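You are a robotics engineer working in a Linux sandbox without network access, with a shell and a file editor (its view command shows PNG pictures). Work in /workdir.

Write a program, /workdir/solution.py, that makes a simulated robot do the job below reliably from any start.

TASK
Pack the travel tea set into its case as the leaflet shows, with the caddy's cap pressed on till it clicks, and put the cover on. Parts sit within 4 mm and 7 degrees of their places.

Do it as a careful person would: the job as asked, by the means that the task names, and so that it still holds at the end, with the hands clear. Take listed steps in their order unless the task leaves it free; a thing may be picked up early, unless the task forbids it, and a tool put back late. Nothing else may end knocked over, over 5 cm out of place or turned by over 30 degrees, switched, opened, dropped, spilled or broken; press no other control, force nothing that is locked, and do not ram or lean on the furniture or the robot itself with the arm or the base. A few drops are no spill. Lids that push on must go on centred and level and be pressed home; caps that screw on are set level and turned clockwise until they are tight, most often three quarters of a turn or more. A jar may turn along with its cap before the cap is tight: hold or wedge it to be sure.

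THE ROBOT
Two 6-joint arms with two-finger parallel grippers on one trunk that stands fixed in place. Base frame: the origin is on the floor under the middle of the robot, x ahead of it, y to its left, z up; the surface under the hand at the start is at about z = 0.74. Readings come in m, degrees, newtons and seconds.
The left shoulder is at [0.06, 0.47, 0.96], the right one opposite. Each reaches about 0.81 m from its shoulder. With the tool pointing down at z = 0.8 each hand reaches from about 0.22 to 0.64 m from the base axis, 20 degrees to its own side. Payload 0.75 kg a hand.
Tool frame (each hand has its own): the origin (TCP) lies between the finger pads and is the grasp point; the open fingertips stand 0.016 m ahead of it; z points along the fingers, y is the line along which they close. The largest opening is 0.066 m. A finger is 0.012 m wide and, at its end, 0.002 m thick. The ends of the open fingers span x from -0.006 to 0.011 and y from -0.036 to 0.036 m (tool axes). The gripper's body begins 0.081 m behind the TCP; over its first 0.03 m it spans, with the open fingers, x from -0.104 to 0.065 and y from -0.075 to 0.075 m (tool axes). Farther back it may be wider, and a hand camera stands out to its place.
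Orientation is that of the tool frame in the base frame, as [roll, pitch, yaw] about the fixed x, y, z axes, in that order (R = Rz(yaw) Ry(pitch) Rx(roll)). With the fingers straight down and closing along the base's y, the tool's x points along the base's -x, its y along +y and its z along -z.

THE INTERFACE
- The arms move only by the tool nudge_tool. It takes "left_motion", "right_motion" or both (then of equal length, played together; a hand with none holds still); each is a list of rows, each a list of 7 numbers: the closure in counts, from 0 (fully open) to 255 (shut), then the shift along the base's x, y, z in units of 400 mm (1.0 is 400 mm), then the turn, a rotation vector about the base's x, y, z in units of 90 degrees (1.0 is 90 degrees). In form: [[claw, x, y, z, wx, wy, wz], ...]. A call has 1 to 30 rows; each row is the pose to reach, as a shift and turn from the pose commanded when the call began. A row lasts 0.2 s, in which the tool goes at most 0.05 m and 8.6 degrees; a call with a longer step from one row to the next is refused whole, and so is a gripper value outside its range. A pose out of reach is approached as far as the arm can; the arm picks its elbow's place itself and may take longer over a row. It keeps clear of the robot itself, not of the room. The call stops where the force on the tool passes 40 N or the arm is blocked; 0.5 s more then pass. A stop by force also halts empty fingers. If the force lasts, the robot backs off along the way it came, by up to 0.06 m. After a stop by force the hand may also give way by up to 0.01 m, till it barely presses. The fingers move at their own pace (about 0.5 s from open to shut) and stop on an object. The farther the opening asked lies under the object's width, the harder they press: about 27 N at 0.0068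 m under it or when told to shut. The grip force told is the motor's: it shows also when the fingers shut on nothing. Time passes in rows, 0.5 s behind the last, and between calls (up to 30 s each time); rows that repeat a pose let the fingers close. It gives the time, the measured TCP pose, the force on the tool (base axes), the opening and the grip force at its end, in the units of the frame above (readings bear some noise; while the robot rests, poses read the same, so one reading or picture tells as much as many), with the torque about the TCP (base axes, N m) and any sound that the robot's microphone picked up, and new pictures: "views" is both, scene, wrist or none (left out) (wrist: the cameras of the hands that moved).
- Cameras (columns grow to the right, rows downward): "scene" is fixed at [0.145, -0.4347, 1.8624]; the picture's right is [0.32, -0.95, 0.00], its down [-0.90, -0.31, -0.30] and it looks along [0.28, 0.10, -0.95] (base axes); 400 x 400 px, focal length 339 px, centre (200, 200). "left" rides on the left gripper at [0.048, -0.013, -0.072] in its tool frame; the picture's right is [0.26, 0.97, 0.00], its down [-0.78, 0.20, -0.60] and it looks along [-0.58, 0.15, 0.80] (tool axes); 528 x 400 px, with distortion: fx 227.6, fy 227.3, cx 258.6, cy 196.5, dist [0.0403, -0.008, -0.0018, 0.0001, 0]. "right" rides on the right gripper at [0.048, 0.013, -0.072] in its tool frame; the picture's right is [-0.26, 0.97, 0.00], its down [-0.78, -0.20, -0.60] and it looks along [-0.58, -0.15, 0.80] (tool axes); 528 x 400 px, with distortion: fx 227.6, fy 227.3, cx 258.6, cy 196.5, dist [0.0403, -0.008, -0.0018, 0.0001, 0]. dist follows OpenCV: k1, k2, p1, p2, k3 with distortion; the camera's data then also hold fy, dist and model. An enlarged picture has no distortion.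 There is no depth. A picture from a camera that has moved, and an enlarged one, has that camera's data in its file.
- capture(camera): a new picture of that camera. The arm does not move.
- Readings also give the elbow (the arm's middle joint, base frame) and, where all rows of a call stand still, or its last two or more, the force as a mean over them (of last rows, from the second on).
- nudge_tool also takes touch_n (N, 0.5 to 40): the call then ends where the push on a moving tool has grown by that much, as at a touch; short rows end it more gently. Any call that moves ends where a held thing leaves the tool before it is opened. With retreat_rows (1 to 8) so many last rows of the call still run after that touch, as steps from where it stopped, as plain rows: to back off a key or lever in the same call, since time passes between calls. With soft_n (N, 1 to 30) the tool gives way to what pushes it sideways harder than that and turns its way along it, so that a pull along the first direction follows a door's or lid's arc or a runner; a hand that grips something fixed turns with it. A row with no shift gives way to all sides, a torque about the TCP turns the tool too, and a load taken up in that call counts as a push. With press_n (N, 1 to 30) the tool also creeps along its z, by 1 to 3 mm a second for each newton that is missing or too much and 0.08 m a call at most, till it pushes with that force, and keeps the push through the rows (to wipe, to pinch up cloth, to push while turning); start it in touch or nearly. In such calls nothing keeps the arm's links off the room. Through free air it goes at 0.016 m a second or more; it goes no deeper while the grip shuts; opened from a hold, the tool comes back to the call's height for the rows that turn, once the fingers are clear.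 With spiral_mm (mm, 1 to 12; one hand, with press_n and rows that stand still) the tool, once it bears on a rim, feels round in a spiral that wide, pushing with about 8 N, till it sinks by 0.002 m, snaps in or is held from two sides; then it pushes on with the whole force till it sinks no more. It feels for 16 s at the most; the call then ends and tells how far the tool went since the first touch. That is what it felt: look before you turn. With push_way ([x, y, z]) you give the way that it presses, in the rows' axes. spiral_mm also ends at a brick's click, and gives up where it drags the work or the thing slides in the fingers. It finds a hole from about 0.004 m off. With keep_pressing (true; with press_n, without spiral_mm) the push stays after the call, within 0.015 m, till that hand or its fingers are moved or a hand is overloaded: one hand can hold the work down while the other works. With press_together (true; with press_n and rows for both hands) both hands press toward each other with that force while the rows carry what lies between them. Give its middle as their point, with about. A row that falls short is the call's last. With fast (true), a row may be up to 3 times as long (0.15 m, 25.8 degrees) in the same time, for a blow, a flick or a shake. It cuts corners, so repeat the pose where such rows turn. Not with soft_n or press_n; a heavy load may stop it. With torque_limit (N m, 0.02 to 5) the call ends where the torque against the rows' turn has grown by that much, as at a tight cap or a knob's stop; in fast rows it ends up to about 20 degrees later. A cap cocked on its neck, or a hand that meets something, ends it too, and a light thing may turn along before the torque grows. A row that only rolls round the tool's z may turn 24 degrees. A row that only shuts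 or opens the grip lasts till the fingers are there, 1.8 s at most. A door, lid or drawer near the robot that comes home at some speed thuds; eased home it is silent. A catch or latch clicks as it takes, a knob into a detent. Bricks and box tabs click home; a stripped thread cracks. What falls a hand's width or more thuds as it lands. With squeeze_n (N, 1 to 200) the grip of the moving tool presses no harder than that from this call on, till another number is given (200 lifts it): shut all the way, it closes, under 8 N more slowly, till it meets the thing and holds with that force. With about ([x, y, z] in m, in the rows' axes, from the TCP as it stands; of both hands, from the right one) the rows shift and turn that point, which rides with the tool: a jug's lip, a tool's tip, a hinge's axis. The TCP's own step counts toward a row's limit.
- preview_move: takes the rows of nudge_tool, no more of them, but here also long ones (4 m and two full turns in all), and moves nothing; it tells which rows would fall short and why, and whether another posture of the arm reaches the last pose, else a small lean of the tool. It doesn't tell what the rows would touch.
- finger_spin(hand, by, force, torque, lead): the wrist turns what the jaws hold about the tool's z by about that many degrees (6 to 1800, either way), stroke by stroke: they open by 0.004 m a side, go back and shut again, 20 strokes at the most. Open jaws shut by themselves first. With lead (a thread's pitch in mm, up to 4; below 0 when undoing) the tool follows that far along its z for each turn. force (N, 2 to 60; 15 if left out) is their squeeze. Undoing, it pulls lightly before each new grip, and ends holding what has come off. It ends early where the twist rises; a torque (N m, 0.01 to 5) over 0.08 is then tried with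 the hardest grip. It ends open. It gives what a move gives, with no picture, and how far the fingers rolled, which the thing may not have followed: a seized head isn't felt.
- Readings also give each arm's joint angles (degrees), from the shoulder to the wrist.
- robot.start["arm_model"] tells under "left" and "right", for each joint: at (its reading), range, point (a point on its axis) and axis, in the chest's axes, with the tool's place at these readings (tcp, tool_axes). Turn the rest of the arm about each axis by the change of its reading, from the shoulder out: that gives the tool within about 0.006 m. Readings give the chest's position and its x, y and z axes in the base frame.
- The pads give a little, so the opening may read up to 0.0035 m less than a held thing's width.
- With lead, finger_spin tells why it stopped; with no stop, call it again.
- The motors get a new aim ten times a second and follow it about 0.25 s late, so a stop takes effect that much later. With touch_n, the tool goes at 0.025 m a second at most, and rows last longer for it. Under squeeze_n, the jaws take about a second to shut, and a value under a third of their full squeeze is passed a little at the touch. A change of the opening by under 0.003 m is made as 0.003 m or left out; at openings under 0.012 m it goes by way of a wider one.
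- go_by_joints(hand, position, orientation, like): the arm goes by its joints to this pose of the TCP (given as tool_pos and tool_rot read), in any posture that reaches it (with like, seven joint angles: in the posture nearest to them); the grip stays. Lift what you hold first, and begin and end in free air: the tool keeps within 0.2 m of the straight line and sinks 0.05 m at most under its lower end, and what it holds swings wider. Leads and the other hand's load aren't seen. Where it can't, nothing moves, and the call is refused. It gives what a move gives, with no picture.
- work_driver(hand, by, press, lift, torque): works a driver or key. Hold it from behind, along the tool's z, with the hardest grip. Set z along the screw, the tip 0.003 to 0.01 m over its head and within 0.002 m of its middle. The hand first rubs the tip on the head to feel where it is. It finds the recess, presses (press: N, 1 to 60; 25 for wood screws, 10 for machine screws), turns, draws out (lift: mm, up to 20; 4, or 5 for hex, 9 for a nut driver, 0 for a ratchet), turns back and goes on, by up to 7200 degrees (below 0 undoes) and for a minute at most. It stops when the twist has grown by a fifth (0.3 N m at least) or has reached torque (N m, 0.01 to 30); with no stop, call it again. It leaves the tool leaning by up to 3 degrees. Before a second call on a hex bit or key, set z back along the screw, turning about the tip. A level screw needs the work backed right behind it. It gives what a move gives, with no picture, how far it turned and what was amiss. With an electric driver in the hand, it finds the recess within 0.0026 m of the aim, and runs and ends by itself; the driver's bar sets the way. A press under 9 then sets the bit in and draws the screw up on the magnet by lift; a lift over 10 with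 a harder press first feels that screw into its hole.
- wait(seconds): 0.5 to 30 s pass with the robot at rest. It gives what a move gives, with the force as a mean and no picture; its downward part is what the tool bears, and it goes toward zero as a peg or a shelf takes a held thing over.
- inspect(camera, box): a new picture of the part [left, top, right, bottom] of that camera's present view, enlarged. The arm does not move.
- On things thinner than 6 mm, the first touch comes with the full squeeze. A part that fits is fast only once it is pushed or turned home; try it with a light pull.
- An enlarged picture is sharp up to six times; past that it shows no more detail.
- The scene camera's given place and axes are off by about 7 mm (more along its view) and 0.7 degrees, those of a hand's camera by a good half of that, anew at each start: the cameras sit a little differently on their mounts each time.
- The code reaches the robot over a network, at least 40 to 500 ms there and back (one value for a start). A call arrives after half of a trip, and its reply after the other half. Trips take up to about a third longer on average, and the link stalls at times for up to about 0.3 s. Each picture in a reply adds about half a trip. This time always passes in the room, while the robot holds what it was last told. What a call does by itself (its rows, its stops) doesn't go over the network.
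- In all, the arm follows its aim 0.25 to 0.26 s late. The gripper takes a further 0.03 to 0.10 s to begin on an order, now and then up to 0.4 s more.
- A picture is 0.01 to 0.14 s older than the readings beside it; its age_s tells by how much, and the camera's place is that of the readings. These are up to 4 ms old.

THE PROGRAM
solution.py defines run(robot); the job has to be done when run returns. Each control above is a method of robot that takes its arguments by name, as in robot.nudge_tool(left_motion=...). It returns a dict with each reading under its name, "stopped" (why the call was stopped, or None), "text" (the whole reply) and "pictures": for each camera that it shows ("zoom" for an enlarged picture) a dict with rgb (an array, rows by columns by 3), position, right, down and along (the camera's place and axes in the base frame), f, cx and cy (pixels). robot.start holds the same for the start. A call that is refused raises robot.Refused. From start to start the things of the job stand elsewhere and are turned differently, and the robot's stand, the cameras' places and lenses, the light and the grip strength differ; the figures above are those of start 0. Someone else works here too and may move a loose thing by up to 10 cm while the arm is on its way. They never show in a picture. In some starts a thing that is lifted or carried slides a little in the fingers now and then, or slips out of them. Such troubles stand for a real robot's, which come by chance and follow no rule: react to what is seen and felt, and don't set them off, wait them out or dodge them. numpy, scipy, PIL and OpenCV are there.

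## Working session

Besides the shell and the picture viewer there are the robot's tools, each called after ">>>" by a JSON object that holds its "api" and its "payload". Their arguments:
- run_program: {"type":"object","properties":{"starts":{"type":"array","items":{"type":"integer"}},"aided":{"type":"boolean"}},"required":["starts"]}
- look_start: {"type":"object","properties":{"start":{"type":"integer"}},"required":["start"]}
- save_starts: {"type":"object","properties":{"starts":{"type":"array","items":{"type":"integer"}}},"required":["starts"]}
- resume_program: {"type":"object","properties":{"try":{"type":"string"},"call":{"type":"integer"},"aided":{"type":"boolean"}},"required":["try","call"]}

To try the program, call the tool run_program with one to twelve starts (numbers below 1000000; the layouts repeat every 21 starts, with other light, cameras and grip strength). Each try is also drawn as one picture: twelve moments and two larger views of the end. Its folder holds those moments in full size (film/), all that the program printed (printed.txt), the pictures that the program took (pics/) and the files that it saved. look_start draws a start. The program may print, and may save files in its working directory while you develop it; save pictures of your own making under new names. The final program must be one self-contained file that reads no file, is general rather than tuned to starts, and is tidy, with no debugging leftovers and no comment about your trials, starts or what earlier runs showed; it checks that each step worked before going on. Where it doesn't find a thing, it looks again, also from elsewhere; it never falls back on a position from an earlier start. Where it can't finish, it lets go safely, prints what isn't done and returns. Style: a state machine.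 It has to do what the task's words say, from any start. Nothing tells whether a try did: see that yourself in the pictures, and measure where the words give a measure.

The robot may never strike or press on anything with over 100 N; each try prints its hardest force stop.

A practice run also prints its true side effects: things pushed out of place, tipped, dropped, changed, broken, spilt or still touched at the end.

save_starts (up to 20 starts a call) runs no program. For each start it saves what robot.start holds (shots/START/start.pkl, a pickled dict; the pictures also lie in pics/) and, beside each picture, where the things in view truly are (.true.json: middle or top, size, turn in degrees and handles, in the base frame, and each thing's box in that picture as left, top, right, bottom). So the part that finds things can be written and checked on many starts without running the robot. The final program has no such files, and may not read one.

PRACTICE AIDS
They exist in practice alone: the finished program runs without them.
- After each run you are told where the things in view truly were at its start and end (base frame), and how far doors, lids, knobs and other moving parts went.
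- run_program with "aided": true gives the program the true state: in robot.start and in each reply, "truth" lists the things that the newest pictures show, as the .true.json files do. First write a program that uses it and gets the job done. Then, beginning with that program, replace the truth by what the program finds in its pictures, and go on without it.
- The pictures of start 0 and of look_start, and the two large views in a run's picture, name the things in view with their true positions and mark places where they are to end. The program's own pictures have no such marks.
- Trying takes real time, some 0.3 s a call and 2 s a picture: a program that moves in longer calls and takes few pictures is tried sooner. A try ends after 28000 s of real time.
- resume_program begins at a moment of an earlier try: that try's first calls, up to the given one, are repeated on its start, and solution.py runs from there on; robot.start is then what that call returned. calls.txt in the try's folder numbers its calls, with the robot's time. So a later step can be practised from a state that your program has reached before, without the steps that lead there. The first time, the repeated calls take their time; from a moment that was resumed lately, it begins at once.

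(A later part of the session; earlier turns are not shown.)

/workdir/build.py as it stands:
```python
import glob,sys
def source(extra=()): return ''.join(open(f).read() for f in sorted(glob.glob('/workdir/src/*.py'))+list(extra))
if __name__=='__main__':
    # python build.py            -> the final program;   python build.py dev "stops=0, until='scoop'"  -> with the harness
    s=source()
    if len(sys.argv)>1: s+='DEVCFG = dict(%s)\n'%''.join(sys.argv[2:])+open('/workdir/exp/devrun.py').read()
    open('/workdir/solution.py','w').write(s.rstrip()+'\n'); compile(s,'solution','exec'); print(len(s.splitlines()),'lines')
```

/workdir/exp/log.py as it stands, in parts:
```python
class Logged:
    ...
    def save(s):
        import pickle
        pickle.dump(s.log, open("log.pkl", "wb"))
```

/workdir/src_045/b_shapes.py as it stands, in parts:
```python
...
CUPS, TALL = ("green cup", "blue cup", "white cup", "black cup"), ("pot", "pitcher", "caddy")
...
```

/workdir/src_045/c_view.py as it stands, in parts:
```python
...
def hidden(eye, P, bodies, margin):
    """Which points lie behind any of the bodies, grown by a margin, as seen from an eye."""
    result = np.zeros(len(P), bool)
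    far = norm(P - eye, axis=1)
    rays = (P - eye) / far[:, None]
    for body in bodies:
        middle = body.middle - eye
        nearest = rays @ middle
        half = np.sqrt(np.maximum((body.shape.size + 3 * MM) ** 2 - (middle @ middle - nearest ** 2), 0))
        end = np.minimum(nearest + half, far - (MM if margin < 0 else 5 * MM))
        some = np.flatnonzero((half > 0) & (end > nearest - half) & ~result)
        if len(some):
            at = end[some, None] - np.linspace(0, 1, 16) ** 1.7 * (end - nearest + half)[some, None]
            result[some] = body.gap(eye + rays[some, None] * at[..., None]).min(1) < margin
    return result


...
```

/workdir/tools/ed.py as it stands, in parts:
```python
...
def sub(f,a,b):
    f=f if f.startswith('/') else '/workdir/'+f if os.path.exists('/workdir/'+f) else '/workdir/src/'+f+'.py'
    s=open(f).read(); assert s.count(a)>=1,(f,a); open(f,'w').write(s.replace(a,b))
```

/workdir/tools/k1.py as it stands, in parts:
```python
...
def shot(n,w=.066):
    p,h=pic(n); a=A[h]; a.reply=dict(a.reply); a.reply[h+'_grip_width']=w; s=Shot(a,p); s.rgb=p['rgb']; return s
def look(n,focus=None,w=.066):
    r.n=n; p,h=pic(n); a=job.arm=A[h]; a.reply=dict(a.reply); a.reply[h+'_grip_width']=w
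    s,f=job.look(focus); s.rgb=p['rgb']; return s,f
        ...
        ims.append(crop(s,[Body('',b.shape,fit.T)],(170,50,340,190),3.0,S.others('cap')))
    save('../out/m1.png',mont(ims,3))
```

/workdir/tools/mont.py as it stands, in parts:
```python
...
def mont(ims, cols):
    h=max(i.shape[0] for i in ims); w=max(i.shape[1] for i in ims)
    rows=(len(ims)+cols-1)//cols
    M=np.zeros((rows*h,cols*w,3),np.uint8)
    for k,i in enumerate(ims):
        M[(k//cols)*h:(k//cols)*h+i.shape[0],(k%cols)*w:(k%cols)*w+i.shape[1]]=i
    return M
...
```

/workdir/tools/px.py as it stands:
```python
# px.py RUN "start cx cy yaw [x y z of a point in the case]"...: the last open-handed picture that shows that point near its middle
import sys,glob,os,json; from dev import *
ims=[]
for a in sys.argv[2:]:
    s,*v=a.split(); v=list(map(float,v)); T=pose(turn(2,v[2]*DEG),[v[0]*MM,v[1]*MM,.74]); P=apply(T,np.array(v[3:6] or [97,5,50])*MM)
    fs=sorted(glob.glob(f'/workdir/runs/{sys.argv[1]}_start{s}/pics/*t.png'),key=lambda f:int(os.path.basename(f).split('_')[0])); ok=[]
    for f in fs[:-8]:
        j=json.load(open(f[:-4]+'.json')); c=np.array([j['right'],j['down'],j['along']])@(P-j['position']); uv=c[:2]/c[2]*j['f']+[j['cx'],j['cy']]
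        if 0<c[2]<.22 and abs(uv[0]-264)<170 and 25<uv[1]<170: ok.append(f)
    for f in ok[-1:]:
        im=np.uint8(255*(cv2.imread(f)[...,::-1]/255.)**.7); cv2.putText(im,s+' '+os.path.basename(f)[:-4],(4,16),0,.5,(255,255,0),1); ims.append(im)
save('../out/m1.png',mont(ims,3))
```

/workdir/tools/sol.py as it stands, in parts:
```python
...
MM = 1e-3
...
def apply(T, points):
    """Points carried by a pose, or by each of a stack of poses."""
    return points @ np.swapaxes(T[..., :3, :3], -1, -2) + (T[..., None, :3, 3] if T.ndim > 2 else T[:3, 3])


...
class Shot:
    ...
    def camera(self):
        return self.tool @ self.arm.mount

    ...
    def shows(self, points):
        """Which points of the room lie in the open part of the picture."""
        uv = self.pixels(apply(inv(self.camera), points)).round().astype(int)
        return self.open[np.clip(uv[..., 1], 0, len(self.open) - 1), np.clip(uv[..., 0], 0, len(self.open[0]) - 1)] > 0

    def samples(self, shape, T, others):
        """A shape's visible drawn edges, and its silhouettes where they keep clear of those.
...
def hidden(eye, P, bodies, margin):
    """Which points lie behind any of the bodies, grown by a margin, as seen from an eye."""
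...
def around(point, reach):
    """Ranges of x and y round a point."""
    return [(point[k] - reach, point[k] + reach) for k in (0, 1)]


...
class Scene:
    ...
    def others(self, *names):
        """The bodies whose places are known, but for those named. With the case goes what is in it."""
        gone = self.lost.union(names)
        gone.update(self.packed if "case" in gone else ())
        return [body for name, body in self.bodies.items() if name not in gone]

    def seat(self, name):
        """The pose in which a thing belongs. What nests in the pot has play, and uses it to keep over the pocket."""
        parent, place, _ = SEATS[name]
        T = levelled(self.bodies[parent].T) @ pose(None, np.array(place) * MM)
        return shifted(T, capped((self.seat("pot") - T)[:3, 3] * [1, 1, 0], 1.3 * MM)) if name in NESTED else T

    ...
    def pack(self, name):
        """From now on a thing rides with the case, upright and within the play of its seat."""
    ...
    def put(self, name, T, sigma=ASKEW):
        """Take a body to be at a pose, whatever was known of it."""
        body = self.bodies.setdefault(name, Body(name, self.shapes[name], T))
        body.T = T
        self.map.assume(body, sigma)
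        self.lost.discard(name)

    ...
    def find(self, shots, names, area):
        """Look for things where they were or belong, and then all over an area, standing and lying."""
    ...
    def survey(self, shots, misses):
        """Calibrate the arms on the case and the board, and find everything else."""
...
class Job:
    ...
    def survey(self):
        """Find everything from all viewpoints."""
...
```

View /workdir/out/m1.png

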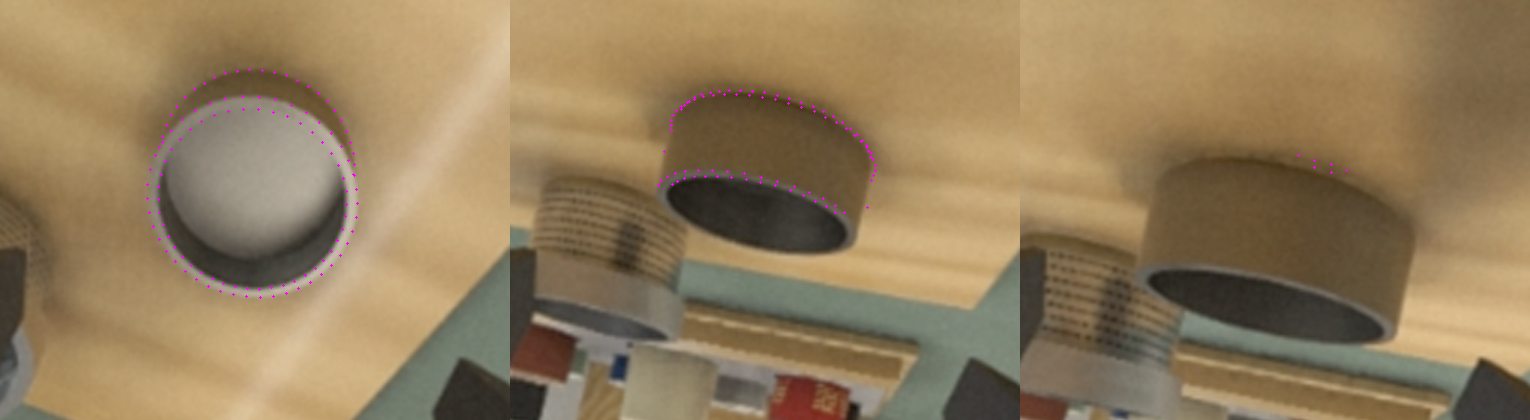

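```bash
cd /workdir/tools; export OMP_NUM_THREADS=1; cat > k2.py <<'EOF'
from k1 import *
import k1
S=job.scene; S.survey([shot(n) for n in (5,8,10,13,15,18,20,23,25,31,33,36,38,41,43,46,48)],0)
for n in ('scoop',*CUPS,*TALL): S.put(n,S.seat(n)); S.pack(n)
for n in (481,483): look(n,'cap',.062)
S.lost.add('cap'); shots=[look(n)[0] for n in (496,498,500)]; S.find(shots,['cap'],around(S.bodies['cap'].middle,.16))
b=S.bodies['cap']; ims=[]
for n in (504,508,510):
    s,f=look(n,'cap',.062); P=apply(b.T,b.shape.points)
    print(n,'camera',s.camera[:3,3]*1e3,'shows %.2f'%s.shows(P).mean(),{o.name:round(float(hidden(s.camera[:3,3],P,[o],1.5*MM).mean()),2) for o in S.others('cap')},len(s.samples(b.shape,b.T,[])),len(s.samples(b.shape,b.T,S.others('cap'))))
    im=s.rgb.copy(); im[s.open==0,0]=200; ims.append(im)
print({o.name:(o.middle*1e3).round().tolist() for o in S.others()})
save('../out/m1.png',mont(ims,3))
EOF
time python k2.py; grep -n "def fingers" -A22 ../src/b_shapes.py
```

```text
504 camera [529.9 206.8 905.1] shows 1.00 {'case': 0.0, 'board': 0.0, 'cover': 0.0, 'basket': 0.0, 'leaflet': 0.0, 'pitcher': 0.0, 'green cup': 0.0, 'lid': 0.0, 'pot': 0.0, 'scoop': 0.0, 'black cup': 0.0, 'blue cup': 0.0, 'infuser': 0.0, 'caddy': 0.0, 'white cup': 0.0} 114 114
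508 camera [585.07 288.93 816.55] shows 1.00 {'case': 0.0, 'board': 0.0, 'cover': 0.0, 'basket': 0.21, 'leaflet': 0.0, 'pitcher': 0.0, 'green cup': 0.0, 'lid': 0.0, 'pot': 0.0, 'scoop': 0.0, 'black cup': 0.0, 'blue cup': 0.0, 'infuser': 0.0, 'caddy': 0.0, 'white cup': 0.0} 144 90
510 camera [575.85 254.32 789.81] shows 1.00 {'case': 0.0, 'board': 0.0, 'cover': 0.0, 'basket': 0.96, 'leaflet': 0.0, 'pitcher': 0.0, 'green cup': 0.0, 'lid': 0.0, 'pot': 0.0, 'scoop': 0.0, 'black cup': 0.0, 'blue cup': 0.0, 'infuser': 0.0, 'caddy': 0.0, 'white cup': 0.0} 123 6
{'case': [468.0, -167.0, 753.0], 'board': [461.0, 175.0, 743.0], 'cover': [441.0, -539.0, 799.0], 'basket': [503.0, 508.0, 809.0], 'leaflet': [810.0, -146.0, 872.0], 'cap': [557.0, 140.0, 756.0], 'pitcher': [473.0, -120.0, 780.0], 'green cup': [366.0, -191.0, 767.0], 'lid': [501.0, 267.0, 762.0], 'pot': [380.0, -120.0, 773.0], 'scoop': [468.0, -239.0, 768.0], 'black cup': [570.0, -191.0, 766.0], 'blue cup': [434.0, -191.0, 767.0], 'infuser': [501.0, 82.0, 766.0], 'caddy': [560.0, -120.0, 781.0], 'white cup': [502.0, -191.0, 767.0]}
286:def fingers(width):
287-    """Both fingers of a gripper that is open by a width (m), in the tool frame."""
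288-    def corner(x, y, z):
289-        return PAD_X + x, side * (width / MM / 2 + y), z
290-
291-    pieces, edges = [], []
292-    for side in (-1, 1):
293-        pieces.append(Convex([corner(s * x, y, z) for s in (-1, 1) for x, y, z in BLADE]))
294-        pieces.append(Convex([corner(s * x, y, z) for s in (-1, 1) for y in (18, 37.5) for x, z in FLANGE]))
295-        edges += [line(corner(4, 0, TIP), corner(-4, 0, TIP), 1.0),
296-                  line(corner(5.1, 2.5, TIP), corner(13.45, 17.5, -21), 2.5),
297-                  line(corner(-5.1, 0, TIP), corner(-24.85, 5.5, -41), 3.5)]
298-    return Shape(pieces, edges)
299-
300-
301-class Body:
302-    """A thing in the room."""
303-
304-    def __init__(self, name, shape, T):
305-        self.name, self.shape, self.T = name, shape, T
306-
307-    @property
308-    def middle(self):
real	0m41.228s
user	0m40.751s
sys	0m0.776s
```

View /workdir/out/m1.png

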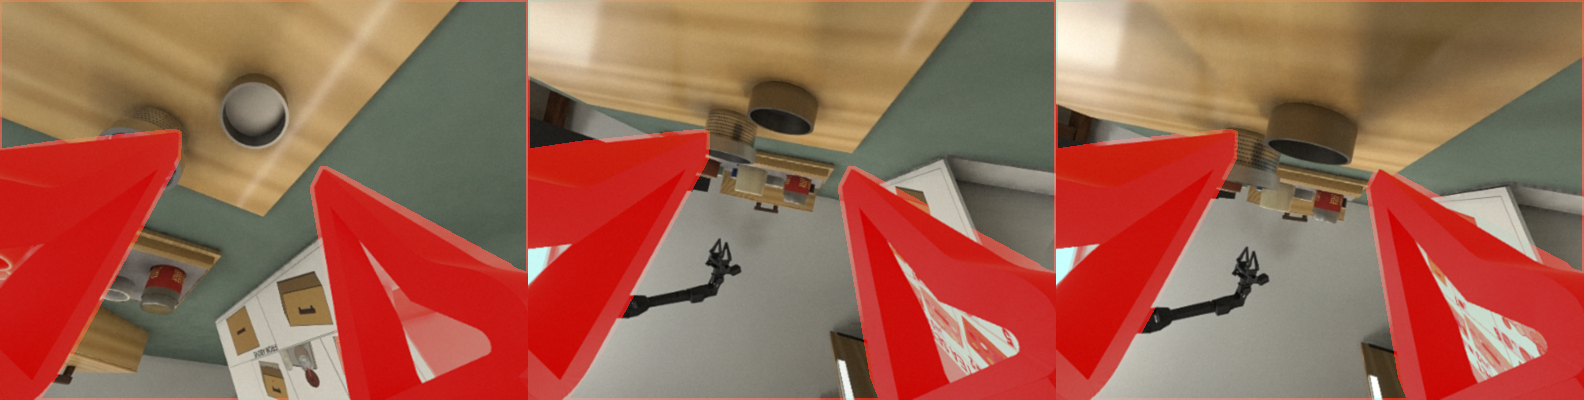

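```bash
cd /workdir/tools; export OMP_NUM_THREADS=1; python - <<'EOF'
from ed import sub
sub('/workdir/src/c_view.py','''        end = np.minimum(nearest + half, far - (MM if margin < 0 else 5 * MM))
        some = np.flatnonzero((half > 0) & (end > nearest - half) & ~result)
        if len(some):
            at = end[some, None] - np.linspace(0, 1, 16) ** 1.7 * (end - nearest + half)[some, None]
''','''        begin, end = np.maximum(nearest - half, 0), np.minimum(nearest + half, far - (MM if margin < 0 else 5 * MM))
        some = np.flatnonzero((end > begin) & ~result)
        if len(some):
            at = end[some, None] - np.linspace(0, 1, 16) ** 1.7 * (end - begin)[some, None]
''')
EOF
sed -i 's/for n in (504,508,510):/for n in (504,508,510,527,529,548):/' k1.py; time python k1.py; python px.py 046 "381 567 -213 -89 102 -25 30"; cp ../out/m1.png ../out/m2.png; python k1.py >/dev/null
```

```text
case [ 467.51 -167.32  752.58]
board [460.35 174.67 742.84]
cover [ 441.21 -538.8   799.12]
basket [503.02 507.86 809.  ]
leaflet [ 810.22 -146.19  872.5 ]
cap [569.36 146.4  755.54]
pitcher [666.92 180.83 769.45]
green cup [420.83  82.24 764.87]
lid [500.18 266.87 761.72]
pot [669.62 271.06 762.77]
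scoop [360.38 178.79 755.11]
black cup [463.84 171.81 765.31]
blue cup [419.88 267.09 764.37]
infuser [501.01  82.53 766.34]
caddy [580.63  83.08 778.82]
white cup [274.3  105.06 761.41]
set() [555.3  139.   755.85] 0.0
504 set() set() ['case', 'board', 'cap', 'infuser'] [556.32 139.4  756.36] 179.99324958846324
  support 0.92 count 114 shown 0.90 [556.25 139.58 756.94] 179.85183082671819 eye [-0.2  -0.42 -0.89]
  patches [0.92, 0.95, 0.84, 0.92]
508 set() set() ['case', 'board', 'cap', 'infuser'] [556.5  140.6  756.42] 179.9690040224121
  support 0.80 count 144 shown 0.24 [556.62 141.1  756.65] 179.89335366603476 eye [ 0.12 -0.94 -0.33]
  patches [0.14, 0.09, 0.93, 0.77]
510 set() set() ['case', 'board', 'cap', 'infuser'] [555.99 140.07 756.33] 179.97060690085905
  support 0.78 count 119 shown 0.32 [555.94 140.04 756.11] 179.69909237143358 eye [ 0.12 -0.97 -0.21]
  patches [0.37, 0.08, 0.94, 0.56]
527 set() set() ['case', 'board', 'cap', 'infuser'] [556.63 140.76 756.39] 179.9774090585211
  support 0.79 count 145 shown 0.23 [556.89 141.51 756.84] 179.89489418050107 eye [ 0.22 -0.92 -0.34]
  patches [0.14, 0.08, 0.93, 0.76]
529 set() set() ['case', 'board', 'cap', 'infuser'] [555.85 139.49 756.33] 179.95372783453934
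  support 0.80 count 124 shown 0.26 [555.76 139.24 756.09] 179.83584465913603 eye [ 0.23 -0.95 -0.21]
  patches [0.19, 0.08, 0.94, 0.58]
548 set() set() ['case', 'board', 'cap', 'infuser'] [555.51 139.07 756.31] 179.9364972687723
  support 0.79 count 129 shown 0.30 [555.49 138.98 756.2 ] 179.84502092796185 eye [ 0.24 -0.95 -0.22]
  patches [0.26, 0.1, 0.94, 0.57]
real	0m34.248s
user	0m33.780s
sys	0m0.751s
```

View /workdir/out/m1.png

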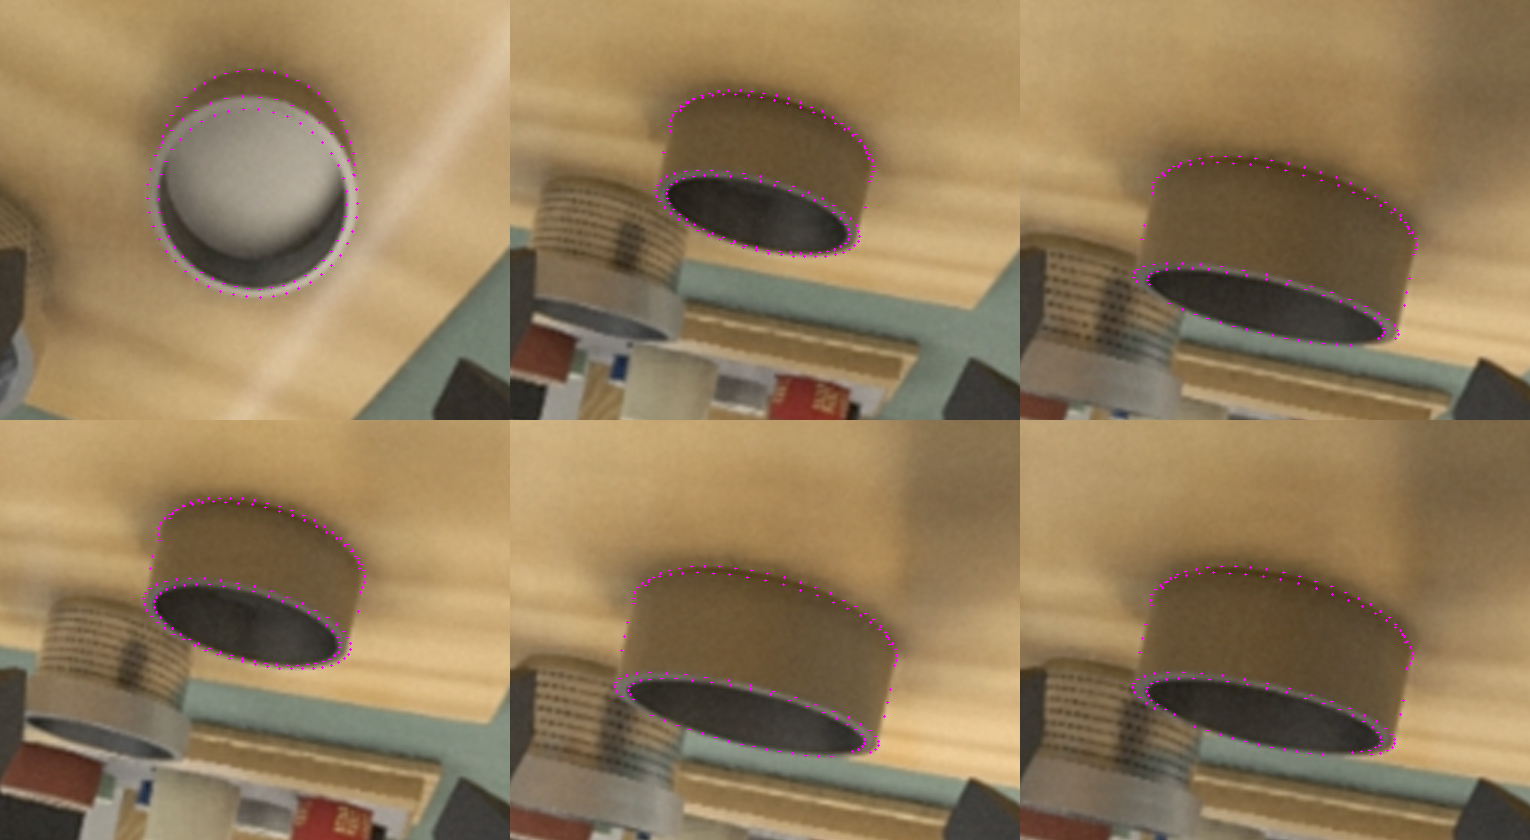

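View /workdir/out/m2.png

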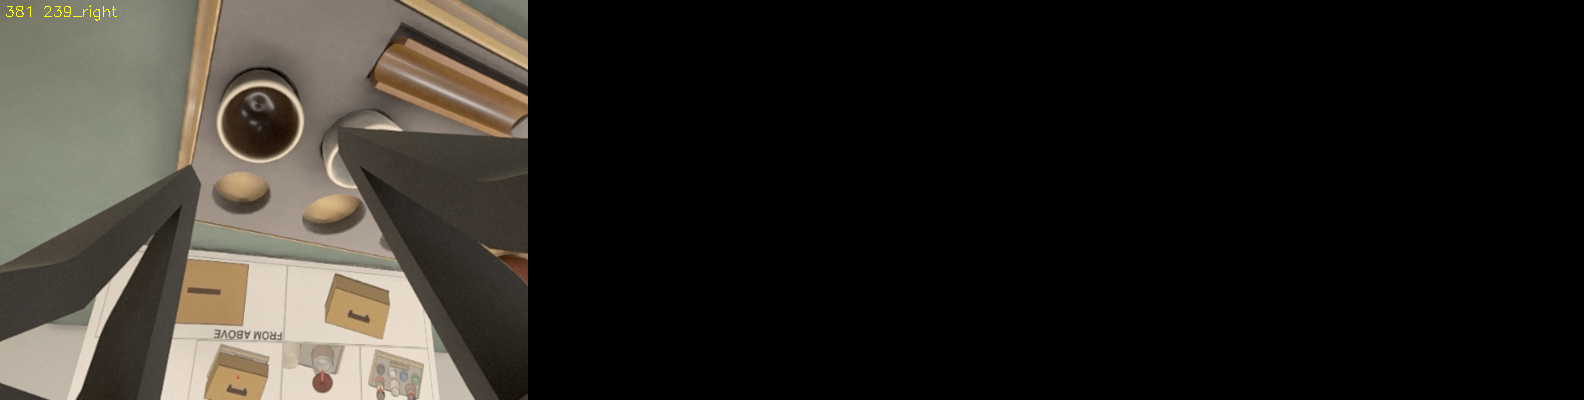

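```bash
cd /workdir; python build.py; cp solution.py sol_047.py; rm -rf src_047; cp -r src src_047; diff sol_045.py sol_047.py; awk 'length>120' solution.py | wc -l
```

```text
2080 lines
632,633c632,633
<         end = np.minimum(nearest + half, far - (MM if margin < 0 else 5 * MM))
<         some = np.flatnonzero((half > 0) & (end > nearest - half) & ~result)
---
>         begin, end = np.maximum(nearest - half, 0), np.minimum(nearest + half, far - (MM if margin < 0 else 5 * MM))
>         some = np.flatnonzero((end > begin) & ~result)
635c635
<             at = end[some, None] - np.linspace(0, 1, 16) ** 1.7 * (end - nearest + half)[some, None]
---
>             at = end[some, None] - np.linspace(0, 1, 16) ** 1.7 * (end - begin)[some, None]
0
```

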